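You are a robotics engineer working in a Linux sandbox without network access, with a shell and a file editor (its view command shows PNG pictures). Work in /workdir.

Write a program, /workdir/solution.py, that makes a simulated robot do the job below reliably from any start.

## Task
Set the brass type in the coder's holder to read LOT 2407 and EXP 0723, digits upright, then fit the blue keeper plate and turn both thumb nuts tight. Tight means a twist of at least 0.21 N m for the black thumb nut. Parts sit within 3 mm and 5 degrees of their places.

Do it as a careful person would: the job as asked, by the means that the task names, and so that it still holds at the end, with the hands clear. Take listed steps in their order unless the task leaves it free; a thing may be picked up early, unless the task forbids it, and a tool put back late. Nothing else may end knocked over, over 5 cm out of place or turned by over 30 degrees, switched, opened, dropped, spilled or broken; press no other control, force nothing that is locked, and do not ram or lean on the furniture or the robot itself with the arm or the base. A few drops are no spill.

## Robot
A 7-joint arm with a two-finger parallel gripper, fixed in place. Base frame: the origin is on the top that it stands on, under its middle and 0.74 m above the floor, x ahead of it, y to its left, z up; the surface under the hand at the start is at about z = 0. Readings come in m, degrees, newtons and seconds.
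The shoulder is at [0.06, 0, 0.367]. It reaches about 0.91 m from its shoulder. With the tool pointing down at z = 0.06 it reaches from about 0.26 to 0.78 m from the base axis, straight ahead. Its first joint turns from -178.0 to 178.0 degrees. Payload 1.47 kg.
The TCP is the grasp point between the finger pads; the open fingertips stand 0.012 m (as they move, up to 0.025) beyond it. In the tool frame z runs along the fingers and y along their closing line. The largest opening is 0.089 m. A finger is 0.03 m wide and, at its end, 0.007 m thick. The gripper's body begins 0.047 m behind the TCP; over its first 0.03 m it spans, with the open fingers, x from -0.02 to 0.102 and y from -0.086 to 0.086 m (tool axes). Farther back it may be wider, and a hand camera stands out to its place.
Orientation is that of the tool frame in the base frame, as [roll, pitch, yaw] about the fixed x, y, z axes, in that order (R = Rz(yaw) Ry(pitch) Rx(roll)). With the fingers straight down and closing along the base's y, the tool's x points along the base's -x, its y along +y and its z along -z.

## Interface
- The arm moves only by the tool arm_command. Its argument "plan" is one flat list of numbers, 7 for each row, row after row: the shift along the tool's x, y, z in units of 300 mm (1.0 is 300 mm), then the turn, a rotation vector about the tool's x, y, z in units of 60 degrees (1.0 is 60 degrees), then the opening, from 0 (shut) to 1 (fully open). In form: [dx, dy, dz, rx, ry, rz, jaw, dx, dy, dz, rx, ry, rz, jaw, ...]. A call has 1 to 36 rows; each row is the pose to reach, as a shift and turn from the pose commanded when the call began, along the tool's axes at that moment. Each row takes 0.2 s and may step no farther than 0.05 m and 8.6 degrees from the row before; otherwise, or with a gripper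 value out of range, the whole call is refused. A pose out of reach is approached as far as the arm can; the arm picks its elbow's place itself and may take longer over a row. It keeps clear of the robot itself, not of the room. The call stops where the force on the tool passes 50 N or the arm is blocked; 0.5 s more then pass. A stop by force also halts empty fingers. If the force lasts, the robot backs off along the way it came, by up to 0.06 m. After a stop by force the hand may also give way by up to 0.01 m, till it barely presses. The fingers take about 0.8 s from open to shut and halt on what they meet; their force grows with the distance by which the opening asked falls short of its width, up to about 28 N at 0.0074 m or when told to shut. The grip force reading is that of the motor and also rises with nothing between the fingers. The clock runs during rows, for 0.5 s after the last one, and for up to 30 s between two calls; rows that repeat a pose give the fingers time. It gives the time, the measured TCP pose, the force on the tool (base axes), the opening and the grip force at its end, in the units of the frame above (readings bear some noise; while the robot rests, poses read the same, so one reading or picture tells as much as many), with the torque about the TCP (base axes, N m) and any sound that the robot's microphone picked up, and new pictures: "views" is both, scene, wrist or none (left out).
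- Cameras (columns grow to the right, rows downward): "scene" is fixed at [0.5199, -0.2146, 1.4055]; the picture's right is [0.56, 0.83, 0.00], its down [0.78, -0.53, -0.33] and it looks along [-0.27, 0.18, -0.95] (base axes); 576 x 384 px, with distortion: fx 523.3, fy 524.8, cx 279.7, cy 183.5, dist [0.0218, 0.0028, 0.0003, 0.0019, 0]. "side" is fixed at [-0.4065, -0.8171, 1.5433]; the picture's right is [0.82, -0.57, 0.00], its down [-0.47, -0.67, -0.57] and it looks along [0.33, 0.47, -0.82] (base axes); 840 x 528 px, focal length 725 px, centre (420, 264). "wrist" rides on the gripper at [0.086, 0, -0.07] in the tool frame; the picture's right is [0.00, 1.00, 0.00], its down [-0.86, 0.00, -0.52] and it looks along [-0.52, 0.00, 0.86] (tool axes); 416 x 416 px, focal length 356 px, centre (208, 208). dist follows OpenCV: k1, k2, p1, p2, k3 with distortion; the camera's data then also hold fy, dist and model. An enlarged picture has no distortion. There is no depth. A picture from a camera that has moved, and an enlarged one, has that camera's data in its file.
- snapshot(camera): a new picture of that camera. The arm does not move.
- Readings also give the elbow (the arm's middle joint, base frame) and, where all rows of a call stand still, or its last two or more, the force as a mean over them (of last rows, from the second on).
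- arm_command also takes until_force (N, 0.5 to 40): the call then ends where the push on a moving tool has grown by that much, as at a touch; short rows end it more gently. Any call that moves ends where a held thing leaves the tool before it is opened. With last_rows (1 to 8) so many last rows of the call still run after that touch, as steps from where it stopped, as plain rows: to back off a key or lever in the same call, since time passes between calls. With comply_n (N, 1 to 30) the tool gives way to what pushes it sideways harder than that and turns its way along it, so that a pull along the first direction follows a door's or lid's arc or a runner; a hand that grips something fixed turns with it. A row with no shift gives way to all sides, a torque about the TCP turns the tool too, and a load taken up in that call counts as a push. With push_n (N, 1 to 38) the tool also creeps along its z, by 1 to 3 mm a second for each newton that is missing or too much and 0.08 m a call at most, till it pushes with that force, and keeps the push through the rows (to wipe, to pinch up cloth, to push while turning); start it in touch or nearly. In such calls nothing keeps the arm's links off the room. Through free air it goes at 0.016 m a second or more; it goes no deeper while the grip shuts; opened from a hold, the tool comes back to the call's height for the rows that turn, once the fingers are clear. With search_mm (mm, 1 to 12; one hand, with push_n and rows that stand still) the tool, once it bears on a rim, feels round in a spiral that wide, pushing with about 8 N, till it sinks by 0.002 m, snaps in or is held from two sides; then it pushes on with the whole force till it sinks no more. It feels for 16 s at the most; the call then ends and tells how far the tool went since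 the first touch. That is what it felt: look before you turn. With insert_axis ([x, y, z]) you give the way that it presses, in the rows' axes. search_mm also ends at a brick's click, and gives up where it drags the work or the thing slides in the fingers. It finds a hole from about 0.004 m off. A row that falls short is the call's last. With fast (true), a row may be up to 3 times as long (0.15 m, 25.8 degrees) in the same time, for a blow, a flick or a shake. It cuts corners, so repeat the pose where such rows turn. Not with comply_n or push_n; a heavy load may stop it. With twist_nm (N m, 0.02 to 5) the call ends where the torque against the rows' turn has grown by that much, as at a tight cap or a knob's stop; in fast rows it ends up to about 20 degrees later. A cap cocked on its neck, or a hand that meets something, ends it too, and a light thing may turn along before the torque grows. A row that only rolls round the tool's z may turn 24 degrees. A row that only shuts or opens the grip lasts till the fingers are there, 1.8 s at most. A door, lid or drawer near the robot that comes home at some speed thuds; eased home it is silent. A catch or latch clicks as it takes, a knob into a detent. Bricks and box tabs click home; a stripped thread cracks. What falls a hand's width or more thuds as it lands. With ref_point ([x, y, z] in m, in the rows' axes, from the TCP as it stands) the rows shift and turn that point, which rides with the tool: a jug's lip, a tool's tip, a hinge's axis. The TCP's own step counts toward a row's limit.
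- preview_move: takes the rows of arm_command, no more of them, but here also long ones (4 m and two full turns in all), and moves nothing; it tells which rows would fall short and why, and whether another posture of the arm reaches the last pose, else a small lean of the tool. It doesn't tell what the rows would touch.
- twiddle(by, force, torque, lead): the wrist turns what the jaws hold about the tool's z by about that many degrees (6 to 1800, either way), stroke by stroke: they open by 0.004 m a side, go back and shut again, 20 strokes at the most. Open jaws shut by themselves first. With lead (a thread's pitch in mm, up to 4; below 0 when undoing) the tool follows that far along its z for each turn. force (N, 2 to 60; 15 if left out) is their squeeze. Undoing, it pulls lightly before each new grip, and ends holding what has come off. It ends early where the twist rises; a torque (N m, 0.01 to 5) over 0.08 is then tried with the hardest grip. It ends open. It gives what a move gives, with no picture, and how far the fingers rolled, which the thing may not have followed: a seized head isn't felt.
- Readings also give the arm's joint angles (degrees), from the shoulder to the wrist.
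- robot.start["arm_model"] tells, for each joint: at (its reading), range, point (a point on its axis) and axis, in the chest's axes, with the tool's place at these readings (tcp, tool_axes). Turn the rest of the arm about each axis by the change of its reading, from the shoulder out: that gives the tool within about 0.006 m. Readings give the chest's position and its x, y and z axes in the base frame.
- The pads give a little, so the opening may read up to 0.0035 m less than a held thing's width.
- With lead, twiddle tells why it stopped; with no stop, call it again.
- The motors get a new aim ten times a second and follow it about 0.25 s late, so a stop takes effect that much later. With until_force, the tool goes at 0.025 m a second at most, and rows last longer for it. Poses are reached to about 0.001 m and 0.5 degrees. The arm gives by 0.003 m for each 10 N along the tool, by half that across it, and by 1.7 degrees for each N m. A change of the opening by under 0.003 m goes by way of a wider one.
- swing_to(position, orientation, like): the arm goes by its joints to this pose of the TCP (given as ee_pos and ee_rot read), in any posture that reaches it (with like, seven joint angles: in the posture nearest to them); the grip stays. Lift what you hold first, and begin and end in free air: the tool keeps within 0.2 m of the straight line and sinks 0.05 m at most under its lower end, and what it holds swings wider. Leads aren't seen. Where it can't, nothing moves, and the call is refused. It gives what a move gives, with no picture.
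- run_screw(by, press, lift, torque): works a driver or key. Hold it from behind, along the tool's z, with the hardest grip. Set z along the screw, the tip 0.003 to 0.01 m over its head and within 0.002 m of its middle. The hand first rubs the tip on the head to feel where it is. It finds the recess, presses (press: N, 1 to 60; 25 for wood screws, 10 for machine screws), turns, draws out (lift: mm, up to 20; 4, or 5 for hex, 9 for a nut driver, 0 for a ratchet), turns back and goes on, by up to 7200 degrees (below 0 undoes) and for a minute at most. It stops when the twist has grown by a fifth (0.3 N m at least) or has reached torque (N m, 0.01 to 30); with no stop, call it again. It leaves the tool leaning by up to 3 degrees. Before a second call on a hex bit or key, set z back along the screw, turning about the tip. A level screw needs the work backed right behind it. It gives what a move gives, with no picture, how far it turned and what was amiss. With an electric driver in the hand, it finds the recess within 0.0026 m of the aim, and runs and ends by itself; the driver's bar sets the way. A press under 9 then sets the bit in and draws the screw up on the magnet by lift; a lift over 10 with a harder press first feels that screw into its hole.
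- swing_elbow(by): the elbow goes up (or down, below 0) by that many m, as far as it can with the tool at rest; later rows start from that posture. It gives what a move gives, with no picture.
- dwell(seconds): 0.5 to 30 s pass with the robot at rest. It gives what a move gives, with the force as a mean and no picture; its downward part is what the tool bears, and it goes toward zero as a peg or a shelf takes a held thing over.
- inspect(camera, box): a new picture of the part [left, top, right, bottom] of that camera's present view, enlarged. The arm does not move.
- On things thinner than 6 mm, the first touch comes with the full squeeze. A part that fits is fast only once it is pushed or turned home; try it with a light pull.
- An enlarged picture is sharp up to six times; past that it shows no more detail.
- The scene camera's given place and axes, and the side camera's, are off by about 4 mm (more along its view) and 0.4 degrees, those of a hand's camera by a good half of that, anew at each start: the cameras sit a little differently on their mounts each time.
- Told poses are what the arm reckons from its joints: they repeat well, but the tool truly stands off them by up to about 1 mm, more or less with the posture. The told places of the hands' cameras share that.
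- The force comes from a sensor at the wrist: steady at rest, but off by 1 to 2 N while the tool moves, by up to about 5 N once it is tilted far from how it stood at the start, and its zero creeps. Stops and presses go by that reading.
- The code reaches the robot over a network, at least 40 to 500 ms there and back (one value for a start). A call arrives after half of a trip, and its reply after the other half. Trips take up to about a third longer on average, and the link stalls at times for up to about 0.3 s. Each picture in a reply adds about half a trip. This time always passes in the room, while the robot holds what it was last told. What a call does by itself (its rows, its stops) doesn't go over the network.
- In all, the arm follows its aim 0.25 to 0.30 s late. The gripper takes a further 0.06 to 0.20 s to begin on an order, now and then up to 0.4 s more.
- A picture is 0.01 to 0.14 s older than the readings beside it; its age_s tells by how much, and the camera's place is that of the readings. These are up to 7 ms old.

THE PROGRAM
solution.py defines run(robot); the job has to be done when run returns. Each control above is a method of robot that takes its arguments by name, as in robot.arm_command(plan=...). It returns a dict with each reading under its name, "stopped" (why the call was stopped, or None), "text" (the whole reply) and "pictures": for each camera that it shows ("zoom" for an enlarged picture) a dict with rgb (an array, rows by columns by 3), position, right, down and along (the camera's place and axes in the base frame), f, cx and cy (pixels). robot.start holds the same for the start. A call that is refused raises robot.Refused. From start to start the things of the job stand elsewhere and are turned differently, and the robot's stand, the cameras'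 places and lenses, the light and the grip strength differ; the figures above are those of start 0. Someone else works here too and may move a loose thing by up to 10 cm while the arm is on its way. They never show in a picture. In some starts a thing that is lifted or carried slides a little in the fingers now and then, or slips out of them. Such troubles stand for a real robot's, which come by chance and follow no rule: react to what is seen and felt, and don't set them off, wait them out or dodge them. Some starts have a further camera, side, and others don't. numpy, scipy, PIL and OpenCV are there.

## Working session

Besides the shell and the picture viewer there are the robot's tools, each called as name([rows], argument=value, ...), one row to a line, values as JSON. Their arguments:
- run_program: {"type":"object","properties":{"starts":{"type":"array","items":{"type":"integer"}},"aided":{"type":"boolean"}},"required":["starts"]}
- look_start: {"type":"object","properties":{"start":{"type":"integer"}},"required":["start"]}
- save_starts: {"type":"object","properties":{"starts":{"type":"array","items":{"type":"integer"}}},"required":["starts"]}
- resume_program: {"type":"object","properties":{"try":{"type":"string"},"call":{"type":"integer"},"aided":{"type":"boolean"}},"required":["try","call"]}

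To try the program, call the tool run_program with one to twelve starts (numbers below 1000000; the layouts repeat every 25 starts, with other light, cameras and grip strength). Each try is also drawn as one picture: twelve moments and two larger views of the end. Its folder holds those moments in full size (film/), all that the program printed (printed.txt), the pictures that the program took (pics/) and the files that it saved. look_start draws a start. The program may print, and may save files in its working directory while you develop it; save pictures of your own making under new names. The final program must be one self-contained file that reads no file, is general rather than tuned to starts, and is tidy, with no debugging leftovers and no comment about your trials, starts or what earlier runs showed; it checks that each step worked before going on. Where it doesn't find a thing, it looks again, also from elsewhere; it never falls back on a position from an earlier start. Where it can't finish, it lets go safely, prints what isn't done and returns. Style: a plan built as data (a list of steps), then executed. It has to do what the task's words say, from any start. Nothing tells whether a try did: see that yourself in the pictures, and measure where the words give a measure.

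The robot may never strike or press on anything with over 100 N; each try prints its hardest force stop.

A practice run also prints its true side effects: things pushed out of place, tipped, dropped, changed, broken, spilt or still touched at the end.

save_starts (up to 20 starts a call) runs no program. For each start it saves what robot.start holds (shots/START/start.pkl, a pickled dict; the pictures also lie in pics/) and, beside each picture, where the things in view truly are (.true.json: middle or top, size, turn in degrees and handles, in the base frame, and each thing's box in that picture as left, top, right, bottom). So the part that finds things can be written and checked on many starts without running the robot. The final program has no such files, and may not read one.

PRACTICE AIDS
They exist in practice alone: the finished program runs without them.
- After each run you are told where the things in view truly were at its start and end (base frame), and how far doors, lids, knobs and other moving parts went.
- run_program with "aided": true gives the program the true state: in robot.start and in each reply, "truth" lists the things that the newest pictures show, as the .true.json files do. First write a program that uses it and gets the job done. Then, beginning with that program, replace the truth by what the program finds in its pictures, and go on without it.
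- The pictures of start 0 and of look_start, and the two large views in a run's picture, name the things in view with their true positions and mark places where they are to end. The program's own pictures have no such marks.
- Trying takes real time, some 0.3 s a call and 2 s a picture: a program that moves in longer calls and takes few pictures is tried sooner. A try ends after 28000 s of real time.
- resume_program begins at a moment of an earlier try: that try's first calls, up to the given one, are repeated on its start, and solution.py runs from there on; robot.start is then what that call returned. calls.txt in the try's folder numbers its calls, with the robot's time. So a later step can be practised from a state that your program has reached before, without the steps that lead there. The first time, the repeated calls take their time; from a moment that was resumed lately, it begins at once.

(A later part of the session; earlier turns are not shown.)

run_program(starts=[13,14,15,16,17,18,19,20,21,22,23,24])

```text
start 13: the program ran to its end; ended at 846 s after 527 calls; force stops 0; side effects: none; picture: runs/023_start13/film.png
truly, at the start (base frame, m): brass number zero middle [0.369, 0.54, 0.018], turned -102.0 degrees; brass number zero middle [0.144, 0.462, 0.022], turned 151.0 degrees; brass number two middle [0.238, 0.575, 0.018], turned 67.0 degrees; brass number two middle [0.335, 0.347, 0.018], turned 56.0 degrees; brass number three middle [0.445, 0.598, 0.018], turned 17.0 degrees; brass number four middle [0.244, 0.383, 0.022], turned -105.0 degrees; brass number seven middle [0.12, 0.519, 0.018], turned -104.0 degrees; brass number seven middle [0.378, 0.105, 0.018], turned -132.0 degrees; blue keeper plate middle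 [0.339, -0.104, 0.02], turned 129.0 degrees; black thumb nut middle [0.358, 0.043, 0.01], turned -147.0 degrees; black thumb nut middle [0.197, -0.16, 0.01], turned 155.0 degrees; brass number eight middle [0.135, 0.358, 0.022], turned -60.0 degrees; blue type tray middle [0.167, 0.406, 0.007], turned -58.0 degrees; brass number six middle [0.159, 0.319, 0.022], turned -58.0 degrees; brass number one middle [0.223, 0.414, 0.022], turned -54.0 degrees; brass number five middle [0.203, 0.347, 0.022], turned -63.0 degrees
truly, at the end (base frame, m): brass number zero middle [0.251, 0.177, 0.032], turned -91.0 degrees; brass number zero middle [0.299, 0.141, 0.032], turned -90.0 degrees; brass number two middle [0.251, 0.141, 0.032], turned -90.0 degrees; brass number two middle [0.299, 0.177, 0.032], turned -90.0 degrees; brass number three middle [0.251, 0.123, 0.032], turned -90.0 degrees; brass number four middle [0.299, 0.159, 0.032], turned -90.0 degrees; brass number seven middle [0.251, 0.159, 0.032], turned -90.0 degrees; brass number seven middle [0.299, 0.123, 0.032], turned -90.0 degrees; blue keeper plate middle [0.276, 0.15, 0.05], turned -90.0 degrees; black thumb nut middle [0.275, 0.222, 0.047], turned -79.0 degrees; black thumb nut middle [0.351, -0.252, 0.01], turned -60.0 degrees; leaflet middle [0.547, 0.09, 0.133], turned -89.0 degrees
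Setback (tighten the right thumb nut): the held thing slipped out of the fingers
Setback (tighten the right thumb nut): the nut is out of the hand's reach
Setback (tighten the right thumb nut): the nut is out of the hand's reach
Setback (tighten the right thumb nut): the nut is out of the hand's reach
Setback (tighten the right thumb nut): the nut is out of the hand's reach
Setback (tighten the right thumb nut): the nut is out of the hand's reach
Setback (tighten the right thumb nut): the nut is out of the hand's reach
Not done: tighten the right thumb nut; take the hand clear
end; real 938 cpu 105 pics 150

start 14: the program ran to its end; ended at 996 s after 523 calls; force stops 0; side effects: none; picture: runs/023_start14/film.png
truly, at the start (base frame, m): brass number zero middle [0.241, 0.335, 0.018], turned -150.0 degrees; brass number zero middle [0.339, 0.223, 0.018], turned -48.0 degrees; brass number two middle [0.477, 0.093, 0.018], turned -156.0 degrees; brass number two middle [0.155, 0.448, 0.018], turned 108.0 degrees; brass number three middle [0.376, 0.192, 0.018], turned 30.0 degrees; brass number four middle [0.352, 0.163, 0.018], turned -48.0 degrees; brass number seven middle [0.257, 0.19, 0.018], turned -1.0 degrees; brass number seven middle [0.237, 0.42, 0.018], turned -172.0 degrees; blue keeper plate middle [0.627, -0.176, 0.02], turned -131.0 degrees; black thumb nut middle [0.522, -0.044, 0.01], turned 99.0 degrees; black thumb nut middle [0.368, -0.117, 0.01], turned -20.0 degrees; leaflet middle [0.532, 0.25, 0.133], turned -43.0 degrees; brass number five middle [0.187, 0.209, 0.022], turned -50.0 degrees; brass number six middle [0.15, 0.173, 0.022], turned -45.0 degrees; brass number one middle [0.191, 0.279, 0.022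], turned -41.0 degrees
truly, at the end (base frame, m): brass number zero middle [0.3, 0.055, 0.032], turned -45.0 degrees; brass number zero middle [0.359, 0.063, 0.032], turned -45.0 degrees; brass number two middle [0.334, 0.089, 0.032], turned -45.0 degrees; brass number two middle [0.325, 0.03, 0.032], turned -45.0 degrees; brass number three middle [0.338, 0.017, 0.032], turned -45.0 degrees; brass number four middle [0.347, 0.076, 0.032], turned -45.0 degrees; brass number seven middle [0.372, 0.051, 0.032], turned -45.0 degrees; brass number seven middle [0.313, 0.042, 0.032], turned -45.0 degrees; blue keeper plate middle [0.335, 0.053, 0.05], turned 135.0 degrees; black thumb nut middle [0.387, 0.002, 0.047], turned -8.0 degrees; black thumb nut middle [0.285, 0.104, 0.047], turned -11.0 degrees; leaflet middle [0.532, 0.25, 0.133], turned -43.0 degrees; brass number five middle [0.187, 0.209, 0.022], turned -50.0 degrees; brass number six middle [0.15, 0.173, 0.022], turned -45.0 degrees; brass number eight middle [0.117, 0.205, 0.022], turned -47.0 degrees; brass number one middle [0.191, 0.279, 0.022], turned -41.0 degrees
Done: the holder reads LOT 2407 and EXP 0723, the plate is on and both nuts are tight.
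end; real 1021 cpu 24 pics 100

start 15: the program ran to its end; ended at 449 s after 312 calls; force stops 0; side effects: none; picture: runs/023_start15/film.png
truly, at the start (base frame, m): brass number zero middle [0.147, 0.46, 0.018], turned 117.0 degrees; brass number zero middle [0.486, 0.346, 0.018], turned -173.0 degrees; brass number two middle [0.53, 0.343, 0.018], turned 123.0 degrees; brass number two middle [0.353, 0.298, 0.018], turned 28.0 degrees; brass number three middle [0.44, 0.34, 0.018], turned 98.0 degrees; brass number four middle [0.032, 0.251, 0.018], turned 76.0 degrees; brass number seven middle [0.301, 0.254, 0.018], turned -83.0 degrees; brass number seven middle [0.299, 0.111, 0.022], turned 21.0 degrees; blue keeper plate middle [0.792, 0.301, 0.02], turned 117.0 degrees; black thumb nut middle [0.668, 0.315, 0.01], turned -158.0 degrees; black thumb nut middle [0.722, 0.104, 0.01], turned 97.0 degrees; brass number one middle [0.273, 0.151, 0.022], turned 22.0 degrees; brass number five middle [0.333, 0.115, 0.022], turned 13.0 degrees; blue type tray middle [0.267, 0.094, 0.007], turned 18.0 degrees; brass number eight middle [0.305, 0.052, 0.022], turned 17.0 degrees; brass number six middle [0.349, 0.066, 0.022], turned 18.0 degrees
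truly, at the end (base frame, m): brass number zero middle [0.473, 0.201, 0.032], turned 0.0 degrees; brass number zero middle [0.509, 0.249, 0.032], turned 0.0 degrees; brass number two middle [0.473, 0.249, 0.032], turned 0.0 degrees; brass number two middle [0.353, 0.298, 0.018], turned 28.0 degrees; brass number three middle [0.44, 0.34, 0.018], turned 98.0 degrees; brass number four middle [0.491, 0.249, 0.032], turned 0.0 degrees; brass number seven middle [0.338, 0.25, 0.007], turned 39.0 degrees; brass number seven middle [0.527, 0.249, 0.032], turned 0.0 degrees; blue keeper plate middle [0.792, 0.301, 0.02], turned 117.0 degrees; black thumb nut middle [0.668, 0.315, 0.01], turned -158.0 degrees; black thumb nut middle [0.722, 0.104, 0.01], turned 97.0 degrees; brass number one middle [0.273, 0.151, 0.022], turned 22.0 degrees; brass number five middle [0.333, 0.115, 0.022], turned 13.0 degrees; brass number six middle [0.349, 0.066, 0.022], turned 18.0 degrees; blue type tray middle [0.267, 0.094, 0.007], turned 18.0 degrees; brass number eight middle [0.305, 0.052, 0.022], turned 17.0 degrees
Setback (set the 7 in place 4 of LOT): the held thing slipped out of the fingers
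Setback (set the 7 in place 2 of EXP): the type is out of the hand's reach
Setback (set the 7 in place 2 of EXP): the type is out of the hand's reach
Setback (set the 7 in place 2 of EXP): the type is out of the hand's reach
Setback (set the 7 in place 2 of EXP): the type is out of the hand's reach
Setback (set the 7 in place 2 of EXP): the type is out of the hand's reach
Setback (set the 7 in place 2 of EXP): the type is out of the hand's reach
Setback (set the 7 in place 2 of EXP): the type is out of the hand's reach
Not done: set the 7 in place 2 of EXP; set the 2 in place 3 of EXP; set the 3 in place 4 of EXP; read the text over; fit the keeper plate; tighten the left thumb nut; tighten the right thumb nut; take the hand clear
end; real 515 cpu 73 pics 139

start 16: the program ran to its end; ended at 976 s after 617 calls; force stops 0; side effects: none; picture: runs/023_start16/film.png
truly, at the start (base frame, m): brass number zero middle [0.22, 0.135, 0.01], turned -125.0 degrees; brass number zero middle [0.195, 0.182, 0.018], turned 28.0 degrees; brass number two middle [0.647, -0.14, 0.018], turned -52.0 degrees; brass number two middle [0.4, 0.006, 0.022], turned -13.0 degrees; brass number three middle [0.435, 0.143, 0.018], turned -39.0 degrees; brass number four middle [0.529, -0.015, 0.018], turned 50.0 degrees; brass number seven middle [0.325, 0.24, 0.018], turned 16.0 degrees; brass number seven middle [0.488, -0.035, 0.018], turned -30.0 degrees; blue keeper plate middle [0.734, -0.418, 0.02], turned -32.0 degrees; black thumb nut middle [0.454, -0.309, 0.01], turned 169.0 degrees; black thumb nut middle [0.382, -0.331, 0.01], turned 32.0 degrees; brass number six middle [0.327, -0.075, 0.022], turned -45.0 degrees; brass number five middle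 [0.363, -0.038, 0.022], turned -50.0 degrees; brass number eight middle [0.294, -0.042, 0.022], turned -47.0 degrees; brass number one middle [0.368, 0.031, 0.022], turned -41.0 degrees; blue type tray middle [0.315, 0.011, 0.007], turned -45.0 degrees
truly, at the end (base frame, m): brass number zero middle [0.477, -0.192, 0.032], turned -45.0 degrees; brass number zero middle [0.536, -0.184, 0.032], turned -45.0 degrees; brass number two middle [0.511, -0.159, 0.032], turned -45.0 degrees; brass number two middle [0.502, -0.218, 0.032], turned -45.0 degrees; brass number three middle [0.515, -0.231, 0.032], turned -45.0 degrees; brass number four middle [0.523, -0.171, 0.032], turned -45.0 degrees; brass number seven middle [0.489, -0.205, 0.032], turned -45.0 degrees; brass number seven middle [0.548, -0.196, 0.032], turned -45.0 degrees; blue keeper plate middle [0.512, -0.194, 0.05], turned 134.0 degrees; black thumb nut middle [0.462, -0.143, 0.047], turned 160.0 degrees; black thumb nut middle [0.564, -0.245, 0.047], turned 30.0 degrees; leaflet middle [0.679, 0.043, 0.133], turned -48.0 degrees; brass number five middle [0.363, -0.038, 0.022], turned -50.0 degrees; brass number six middle [0.327, -0.075, 0.022], turned -45.0 degrees; brass number eight middle [0.294, -0.042, 0.022], turned -47.0 degrees; brass number one middle [0.368, 0.031, 0.022], turned -41.0 degrees
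Done: the holder reads LOT 2407 and EXP 0723, the plate is on and both nuts are tight.
end; real 1106 cpu 37 pics 110

start 17: the program ran to its end; ended at 1009 s after 631 calls; force stops 0; side effects: none; picture: runs/023_start17/film.png
truly, at the start (base frame, m): brass number zero middle [0.414, 0.236, 0.018], turned -1.0 degrees; brass number zero middle [0.292, 0.613, 0.018], turned 137.0 degrees; brass number two middle [0.367, 0.148, 0.018], turned 71.0 degrees; brass number two middle [0.176, 0.342, 0.018], turned 117.0 degrees; brass number three middle [0.191, 0.448, 0.022], turned 61.0 degrees; brass number four middle [0.326, 0.435, 0.018], turned -101.0 degrees; brass number seven middle [0.373, 0.667, 0.018], turned 143.0 degrees; brass number seven middle [0.313, 0.555, 0.018], turned -33.0 degrees; blue keeper plate middle [0.352, -0.14, 0.02], turned 15.0 degrees; black thumb nut middle [0.35, 0.105, 0.011], turned -95.0 degrees; black thumb nut middle [0.289, 0.034, 0.01], turned -147.0 degrees; leaflet middle [0.553, 0.265, 0.133], turned -85.0 degrees
truly, at the end (base frame, m): brass number zero middle [0.299, 0.241, 0.032], turned -90.0 degrees; brass number zero middle [0.251, 0.277, 0.032], turned -90.0 degrees; brass number two middle [0.251, 0.241, 0.032], turned -90.0 degrees; brass number two middle [0.299, 0.277, 0.032], turned -90.0 degrees; brass number three middle [0.251, 0.223, 0.032], turned -90.0 degrees; brass number four middle [0.299, 0.259, 0.032], turned -90.0 degrees; brass number seven middle [0.299, 0.223, 0.032], turned -90.0 degrees; brass number seven middle [0.251, 0.259, 0.032], turned -90.0 degrees; blue keeper plate middle [0.276, 0.25, 0.05], turned 90.0 degrees; black thumb nut middle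 [0.275, 0.322, 0.047], turned -65.0 degrees; black thumb nut middle [0.275, 0.178, 0.047], turned 29.0 degrees; leaflet middle [0.553, 0.265, 0.133], turned -85.0 degrees; brass number five middle [0.133, 0.484, 0.022], turned -111.0 degrees; brass number one middle [0.196, 0.514, 0.022], turned -102.0 degrees; brass number six middle [0.083, 0.499, 0.022], turned -106.0 degrees; blue type tray middle [0.153, 0.551, 0.007], turned -106.0 degrees
Setback (set the 0 in place 3 of LOT): the held thing slipped out of the fingers
Setback (set the 7 in place 4 of LOT): the held thing slipped out of the fingers
Setback (fit the keeper plate): the plate is not in the fingers
Setback (tighten the right thumb nut): the held thing slipped out of the fingers
Done: the holder reads LOT 2407 and EXP 0723, the plate is on and both nuts are tight.
end; real 1058 cpu 36 pics 125

start 18: the program ran to its end; ended at 583 s after 279 calls; force stops 0; side effects: none; picture: runs/023_start18/film.png
truly, at the start (base frame, m): brass number zero middle [0.365, 0.091, 0.018], turned -77.0 degrees; brass number zero middle [0.433, 0.167, 0.018], turned -104.0 degrees; brass number two middle [0.434, 0.081, 0.018], turned 172.0 degrees; brass number two middle [0.346, 0.239, 0.018], turned -77.0 degrees; brass number three middle [0.34, 0.01, 0.018], turned 27.0 degrees; brass number four middle [0.16, 0.247, 0.018], turned -75.0 degrees; brass number seven middle [0.341, -0.102, 0.018], turned 21.0 degrees; brass number seven middle [0.387, 0.135, 0.018], turned -167.0 degrees; blue keeper plate middle [0.019, -0.324, 0.02], turned 164.0 degrees; black thumb nut middle [0.282, -0.35, 0.011], turned 162.0 degrees; black thumb nut middle [0.093, -0.445, 0.01], turned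 -14.0 degrees; leaflet middle [0.491, -0.174, 0.133], turned -94.0 degrees
truly, at the end (base frame, m): brass number zero middle [0.365, 0.091, 0.018], turned -77.0 degrees; brass number zero middle [0.433, 0.167, 0.018], turned -104.0 degrees; brass number two middle [0.249, -0.173, 0.032], turned -90.0 degrees; brass number two middle [0.378, 0.248, 0.007], turned -135.0 degrees; brass number three middle [0.34, 0.01, 0.018], turned 27.0 degrees; brass number four middle [0.336, 0.223, 0.007], turned -103.0 degrees; brass number seven middle [0.341, -0.102, 0.018], turned 21.0 degrees; brass number seven middle [0.387, 0.135, 0.018], turned -167.0 degrees; blue keeper plate middle [0.019, -0.324, 0.02], turned 164.0 degrees; black thumb nut middle [0.282, -0.35, 0.011], turned 162.0 degrees; black thumb nut middle [0.093, -0.445, 0.01], turned -14.0 degrees; brass number one middle [0.282, 0.062, 0.022], turned -86.0 degrees; blue type tray middle [0.23, 0.085, 0.007], turned -90.0 degrees; brass number eight middle [0.178, 0.062, 0.022], turned -92.0 degrees; brass number five middle [0.23, 0.016, 0.022], turned -95.0 degrees; brass number six middle [0.178, 0.016, 0.022], turned -90.0 degrees
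Setback (set the 4 in place 2 of LOT): the held thing slipped out of the fingers
Setback (set the 4 in place 2 of LOT): the held thing slipped out of the fingers
Setback (set the 4 in place 2 of LOT): the type is out of the hand's reach
Setback (set the 4 in place 2 of LOT): the type is out of the hand's reach
Setback (set the 4 in place 2 of LOT): the type is out of the hand's reach
Setback (set the 4 in place 2 of LOT): the type is out of the hand's reach
Setback (set the 4 in place 2 of LOT): the type is out of the hand's reach
Not done: set the 4 in place 2 of LOT; set the 0 in place 3 of LOT; set the 7 in place 4 of LOT; set the 0 in place 1 of EXP; set the 7 in place 2 of EXP; set the 2 in place 3 of EXP; set the 3 in place 4 of EXP; read the text over; fit the keeper plate; tighten the left thumb nut; tighten the right thumb nut; take the hand clear
end; real 643 cpu 162 pics 134

start 19: the program ran to its end; ended at 1025 s after 588 calls; force stops 0; side effects: none; picture: runs/023_start19/film.png
truly, at the start (base frame, m): brass number zero middle [0.25, 0.34, 0.018], turned 87.0 degrees; brass number zero middle [0.23, 0.077, 0.018], turned -107.0 degrees; brass number two middle [0.412, 0.146, 0.018], turned 121.0 degrees; brass number two middle [0.328, 0.106, 0.022], turned 130.0 degrees; brass number three middle [0.386, -0.03, 0.018], turned 148.0 degrees; brass number four middle [0.238, 0.245, 0.022], turned -137.0 degrees; brass number seven middle [0.3, 0.063, 0.018], turned -143.0 degrees; brass number seven middle [0.391, 0.044, 0.018], turned -152.0 degrees; blue keeper plate middle [0.378, -0.41, 0.02], turned 76.0 degrees; black thumb nut middle [0.399, -0.139, 0.01], turned 38.0 degrees; black thumb nut middle [0.136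, -0.363, 0.01], turned -27.0 degrees; leaflet middle [0.568, -0.085, 0.133], turned -91.0 degrees
truly, at the end (base frame, m): brass number zero middle [0.251, -0.073, 0.032], turned -90.0 degrees; brass number zero middle [0.299, -0.109, 0.032], turned -90.0 degrees; brass number two middle [0.251, -0.109, 0.032], turned -90.0 degrees; brass number two middle [0.299, -0.073, 0.032], turned -90.0 degrees; brass number three middle [0.251, -0.127, 0.032], turned -90.0 degrees; brass number four middle [0.299, -0.091, 0.032], turned -91.0 degrees; brass number seven middle [0.299, -0.127, 0.032], turned -90.0 degrees; brass number seven middle [0.251, -0.091, 0.032], turned -90.0 degrees; blue keeper plate middle [0.275, -0.101, 0.05], turned 90.0 degrees; black thumb nut middle [0.275, -0.028, 0.047], turned 82.0 degrees; black thumb nut middle [0.275, -0.172, 0.047], turned 101.0 degrees; leaflet middle [0.568, -0.085, 0.133], turned -91.0 degrees; brass number five middle [0.271, 0.124, 0.022], turned -98.0 degrees; brass number six middle [0.219, 0.126, 0.022], turned -93.0 degrees; brass number one middle [0.325, 0.167, 0.022], turned -89.0 degrees; brass number eight middle [0.221, 0.172, 0.022], turned -95.0 degrees
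Setback (tighten the left thumb nut): the nut is not in the fingers
Setback (tighten the right thumb nut): the nut is out of the hand's reach
Done: the holder reads LOT 2407 and EXP 0723, the plate is on and both nuts are tight.
end; real 1127 cpu 62 pics 126

start 20: the program ran to its end; ended at 972 s after 584 calls; force stops 0; side effects: none; picture: runs/023_start20/film.png
truly, at the start (base frame, m): brass number zero middle [0.736, 0.172, 0.018], turned 152.0 degrees; brass number zero middle [0.619, 0.081, 0.018], turned 171.0 degrees; brass number two middle [0.576, 0.41, 0.018], turned 17.0 degrees; brass number two middle [0.516, -0.013, 0.018], turned 13.0 degrees; brass number three middle [0.58, 0.004, 0.018], turned 46.0 degrees; brass number four middle [0.652, 0.051, 0.018], turned -65.0 degrees; brass number seven middle [0.659, 0.369, 0.022], turned 140.0 degrees; brass number seven middle [0.819, 0.281, 0.018], turned 119.0 degrees; blue keeper plate middle [0.18, -0.277, 0.02], turned 114.0 degrees; black thumb nut middle [0.277, -0.201, 0.01], turned -89.0 degrees; black thumb nut middle [0.254, -0.062, 0.01], turned -126.0 degrees; leaflet middle [0.653, -0.13, 0.133], turned -136.0 degrees
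truly, at the end (base frame, m): brass number zero middle [0.444, 0.089, 0.032], turned -135.0 degrees; brass number zero middle [0.453, 0.029, 0.032], turned -135.0 degrees; brass number two middle [0.419, 0.063, 0.032], turned -135.0 degrees; brass number two middle [0.478, 0.055, 0.032], turned -135.0 degrees; brass number three middle [0.406, 0.051, 0.032], turned -136.0 degrees; brass number four middle [0.465, 0.043, 0.032], turned -135.0 degrees; brass number seven middle [0.431, 0.076, 0.032], turned -135.0 degrees; brass number seven middle [0.44, 0.017, 0.032], turned -135.0 degrees; blue keeper plate middle [0.441, 0.052, 0.05], turned -135.0 degrees; black thumb nut middle [0.391, 0.002, 0.047], turned 116.0 degrees; black thumb nut middle [0.493, 0.104, 0.047], turned -33.0 degrees; leaflet middle [0.653, -0.13, 0.133], turned -136.0 degrees; brass number five middle [0.598, 0.202, 0.022], turned -140.0 degrees; brass number six middle [0.561, 0.239, 0.022], turned -135.0 degrees; brass number eight middle [0.594, 0.272, 0.022], turned -137.0 degrees; brass number one middle [0.668, 0.198, 0.022], turned -131.0 degrees
Done: the holder reads LOT 2407 and EXP 0723, the plate is on and both nuts are tight.
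end; real 1038 cpu 29 pics 105

start 21: the program ran to its end; ended at 1167 s after 655 calls; force stops 0; side effects: none; picture: runs/023_start21/film.png
truly, at the start (base frame, m): brass number zero middle [0.601, 0.453, 0.018], turned -116.0 degrees; brass number zero middle [0.48, 0.176, 0.018], turned -94.0 degrees; brass number two middle [0.782, 0.237, 0.018], turned -144.0 degrees; brass number two middle [0.734, 0.309, 0.018], turned 108.0 degrees; brass number three middle [0.34, 0.264, 0.018], turned 113.0 degrees; brass number four middle [0.628, 0.392, 0.018], turned -26.0 degrees; brass number seven middle [0.547, 0.053, 0.018], turned 146.0 degrees; brass number seven middle [0.586, 0.269, 0.022], turned -162.0 degrees; blue keeper plate middle [0.136, -0.166, 0.02], turned 55.0 degrees; black thumb nut middle [0.418, -0.035, 0.01], turned 97.0 degrees; black thumb nut middle [0.276, 0.079, 0.01], turned -161.0 degrees; brass number six middle [0.491, 0.239, 0.022], turned -135.0 degrees; brass number eight middle [0.523, 0.272, 0.022], turned -137.0 degrees; brass number five middle [0.528, 0.202, 0.022], turned -140.0 degrees
truly, at the end (base frame, m): brass number zero middle [0.374, 0.089, 0.032], turned -135.0 degrees; brass number zero middle [0.382, 0.029, 0.032], turned -135.0 degrees; brass number two middle [0.348, 0.064, 0.032], turned -135.0 degrees; brass number two middle [0.407, 0.055, 0.032], turned -135.0 degrees; brass number three middle [0.335, 0.051, 0.032], turned -135.0 degrees; brass number four middle [0.394, 0.042, 0.032], turned -135.0 degrees; brass number seven middle [0.369, 0.017, 0.032], turned -135.0 degrees; brass number seven middle [0.361, 0.076, 0.032], turned -135.0 degrees; blue keeper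 plate middle [0.372, 0.053, 0.05], turned 45.0 degrees; black thumb nut middle [0.422, 0.104, 0.047], turned 162.0 degrees; black thumb nut middle [0.32, 0.002, 0.047], turned -78.0 degrees; leaflet middle [0.594, -0.111, 0.133], turned -134.0 degrees; brass number five middle [0.528, 0.202, 0.022], turned -140.0 degrees; brass number six middle [0.491, 0.239, 0.022], turned -135.0 degrees; brass number eight middle [0.523, 0.272, 0.022], turned -137.0 degrees; brass number one middle [0.597, 0.198, 0.022], turned -131.0 degrees
Setback (set the 0 in place 1 of EXP): the type does not sit in the fingers as it should
Setback (set the 0 in place 1 of EXP): the type does not sit in the fingers as it should
Done: the holder reads LOT 2407 and EXP 0723, the plate is on and both nuts are tight.
end; real 1167 cpu 37 pics 129

start 22: the program ran to its end; ended at 946 s after 575 calls; force stops 0; side effects: none; picture: runs/023_start22/film.png
truly, at the start (base frame, m): brass number zero middle [0.433, 0.702, 0.018], turned 99.0 degrees; brass number zero middle [0.192, 0.672, 0.018], turned -110.0 degrees; brass number two middle [0.151, 0.536, 0.022], turned -123.0 degrees; brass number two middle [0.34, 0.514, 0.018], turned 113.0 degrees; brass number three middle [0.52, 0.585, 0.018], turned 138.0 degrees; brass number four middle [0.395, 0.327, 0.018], turned -33.0 degrees; brass number seven middle [0.196, 0.502, 0.022], turned 178.0 degrees; brass number seven middle [0.383, 0.444, 0.018], turned 21.0 degrees; blue keeper plate middle [0.33, -0.109, 0.02], turned -127.0 degrees; black thumb nut middle [0.301, 0.072, 0.01], turned -180.0 degrees; black thumb nut middle [0.397, 0.275, 0.01], turned 126.0 degrees; brass number six middle [0.131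, 0.462, 0.022], turned -103.0 degrees; brass number eight middle [0.142, 0.507, 0.022], turned -104.0 degrees; brass number five middle [0.182, 0.451, 0.022], turned -108.0 degrees; blue type tray middle [0.198, 0.518, 0.007], turned -103.0 degrees; brass number one middle [0.243, 0.484, 0.022], turned -99.0 degrees
truly, at the end (base frame, m): brass number zero middle [0.251, 0.277, 0.032], turned -90.0 degrees; brass number zero middle [0.299, 0.241, 0.032], turned -90.0 degrees; brass number two middle [0.251, 0.241, 0.032], turned -90.0 degrees; brass number two middle [0.299, 0.277, 0.032], turned -90.0 degrees; brass number three middle [0.251, 0.223, 0.032], turned -90.0 degrees; brass number four middle [0.299, 0.259, 0.032], turned -90.0 degrees; brass number seven middle [0.251, 0.259, 0.032], turned -90.0 degrees; brass number seven middle [0.299, 0.223, 0.032], turned -90.0 degrees; blue keeper plate middle [0.276, 0.25, 0.05], turned 90.0 degrees; black thumb nut middle [0.275, 0.178, 0.047], turned 127.0 degrees; black thumb nut middle [0.275, 0.322, 0.047], turned -104.0 degrees; leaflet middle [0.555, 0.247, 0.133], turned -86.0 degrees; brass number five middle [0.182, 0.451, 0.022], turned -108.0 degrees; brass number one middle [0.243, 0.484, 0.022], turned -99.0 degrees; brass number six middle [0.131, 0.462, 0.022], turned -103.0 degrees; brass number eight middle [0.142, 0.507, 0.022], turned -104.0 degrees
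Done: the holder reads LOT 2407 and EXP 0723, the plate is on and both nuts are tight.
end; real 1015 cpu 24 pics 104

start 23: the program ran to its end; ended at 1008 s after 609 calls; force stops 0; side effects: none; picture: runs/023_start23/film.png
truly, at the start (base frame, m): brass number zero middle [0.49, 0.033, 0.018], turned -3.0 degrees; brass number zero middle [0.307, -0.082, 0.018], turned 168.0 degrees; brass number two middle [0.42, 0.226, 0.018], turned -122.0 degrees; brass number two middle [0.507, 0.092, 0.018], turned -41.0 degrees; brass number three middle [0.265, 0.201, 0.018], turned -130.0 degrees; brass number four middle [0.166, 0.161, 0.018], turned -75.0 degrees; brass number seven middle [0.413, 0.067, 0.022], turned 167.0 degrees; brass number seven middle [0.435, 0.136, 0.018], turned -51.0 degrees; blue keeper plate middle [0.748, -0.358, 0.02], turned -50.0 degrees; black thumb nut middle [0.614, -0.372, 0.01], turned -81.0 degrees; black thumb nut middle [0.469, -0.263, 0.01], turned -37.0 degrees; brass number five middle [0.363, 0.033, 0.022], turned -50.0 degrees; brass number six middle [0.327, -0.004, 0.022], turned -45.0 degrees; brass number one middle [0.368, 0.102, 0.022], turned -41.0 degrees; brass number eight middle [0.294, 0.028, 0.022], turned -47.0 degrees; leaflet middle [0.657, 0.121, 0.133], turned -44.0 degrees
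truly, at the end (base frame, m): brass number zero middle [0.536, -0.113, 0.032], turned -45.0 degrees; brass number zero middle [0.477, -0.122, 0.032], turned -45.0 degrees; brass number two middle [0.502, -0.147, 0.032], turned -45.0 degrees; brass number two middle [0.511, -0.088, 0.032], turned -44.0 degrees; brass number three middle [0.515, -0.16, 0.032], turned -45.0 degrees; brass number four middle [0.524, -0.1, 0.032], turned -45.0 degrees; brass number seven middle [0.549, -0.126, 0.032], turned -46.0 degrees; brass number seven middle [0.49, -0.134, 0.032], turned -45.0 degrees; blue keeper plate middle [0.514, -0.124, 0.05], turned 135.0 degrees; black thumb nut middle [0.564, -0.175, 0.047], turned 56.0 degrees; black thumb nut middle [0.462, -0.073, 0.047], turned -102.0 degrees; leaflet middle [0.657, 0.121, 0.133], turned -44.0 degrees; brass number five middle [0.363, 0.033, 0.022], turned -50.0 degrees; brass number six middle [0.327, -0.004, 0.022], turned -45.0 degrees; brass number eight middle [0.294, 0.028, 0.022], turned -47.0 degrees; brass number one middle [0.368, 0.102, 0.022], turned -41.0 degrees
Setback (set the 0 in place 1 of EXP): the type does not sit in the fingers as it should
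Done: the holder reads LOT 2407 and EXP 0723, the plate is on and both nuts are tight.
end; real 1098 cpu 28 pics 115

start 24: the program ran to its end; ended at 1030 s after 600 calls; force stops 0; side effects: none; picture: runs/023_start24/film.png
truly, at the start (base frame, m): brass number zero middle [0.42, 0.344, 0.018], turned -31.0 degrees; brass number zero middle [0.307, 0.333, 0.018], turned 17.0 degrees; brass number two middle [0.385, 0.184, 0.018], turned 7.0 degrees; brass number two middle [0.343, 0.527, 0.018], turned -35.0 degrees; brass number three middle [0.382, 0.101, 0.018], turned -148.0 degrees; brass number four middle [0.413, 0.548, 0.018], turned 51.0 degrees; brass number seven middle [0.302, 0.458, 0.018], turned -120.0 degrees; brass number seven middle [0.172, 0.426, 0.022], turned -13.0 degrees; blue keeper plate middle [0.299, -0.182, 0.02], turned -93.0 degrees; black thumb nut middle [0.339, -0.02, 0.01], turned -130.0 degrees; black thumb nut middle [0.168, -0.168, 0.01], turned 138.0 degrees; leaflet middle [0.559, 0.101, 0.133], turned -92.0 degrees
truly, at the end (base frame, m): brass number zero middle [0.251, 0.177, 0.032], turned -90.0 degrees; brass number zero middle [0.299, 0.141, 0.032], turned -90.0 degrees; brass number two middle [0.299, 0.177, 0.032], turned -90.0 degrees; brass number two middle [0.251, 0.141, 0.032], turned -90.0 degrees; brass number three middle [0.251, 0.123, 0.032], turned -90.0 degrees; brass number four middle [0.299, 0.159, 0.032], turned -90.0 degrees; brass number seven middle [0.251, 0.159, 0.032], turned -90.0 degrees; brass number seven middle [0.299, 0.123, 0.032], turned -89.0 degrees; blue keeper plate middle [0.276, 0.149, 0.05], turned 90.0 degrees; black thumb nut middle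 [0.275, 0.222, 0.047], turned 20.0 degrees; black thumb nut middle [0.275, 0.078, 0.047], turned 47.0 degrees; leaflet middle [0.559, 0.101, 0.133], turned -92.0 degrees; brass number five middle [0.177, 0.347, 0.022], turned -83.0 degrees; brass number six middle [0.126, 0.337, 0.022], turned -78.0 degrees; brass number one middle [0.219, 0.402, 0.022], turned -74.0 degrees; brass number eight middle [0.117, 0.382, 0.022], turned -80.0 degrees
Setback (set the 0 in place 1 of EXP): the type does not sit in the fingers as it should
Done: the holder reads LOT 2407 and EXP 0723, the plate is on and both nuts are tight.
end; real 1104 cpu 31 pics 110
```

```bash
cd /workdir; ls; wc -l src/*.py; cat dev/build.sh
```

```text
dev
k0.py
mont.py
pics
runs
shots
solution.py
src
start0
tile.py
   17 src/a_head.py
  137 src/b_geom.py
  111 src/c_kin.py
   86 src/d_things.py
  171 src/e_picture.py
   75 src/f_patterns.py
  200 src/g_small.py
   85 src/h_arm.py
  293 src/i_cell.py
  294 src/j_eyes.py
  339 src/k_job.py
 1808 total
cd /workdir; cat src/*.py > solution.py; for f in "$@"; do cat dev/$f.py >> solution.py; done; python3 -W ignore -c "exec(open('solution.py').read())" && wc -l solution.py
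```

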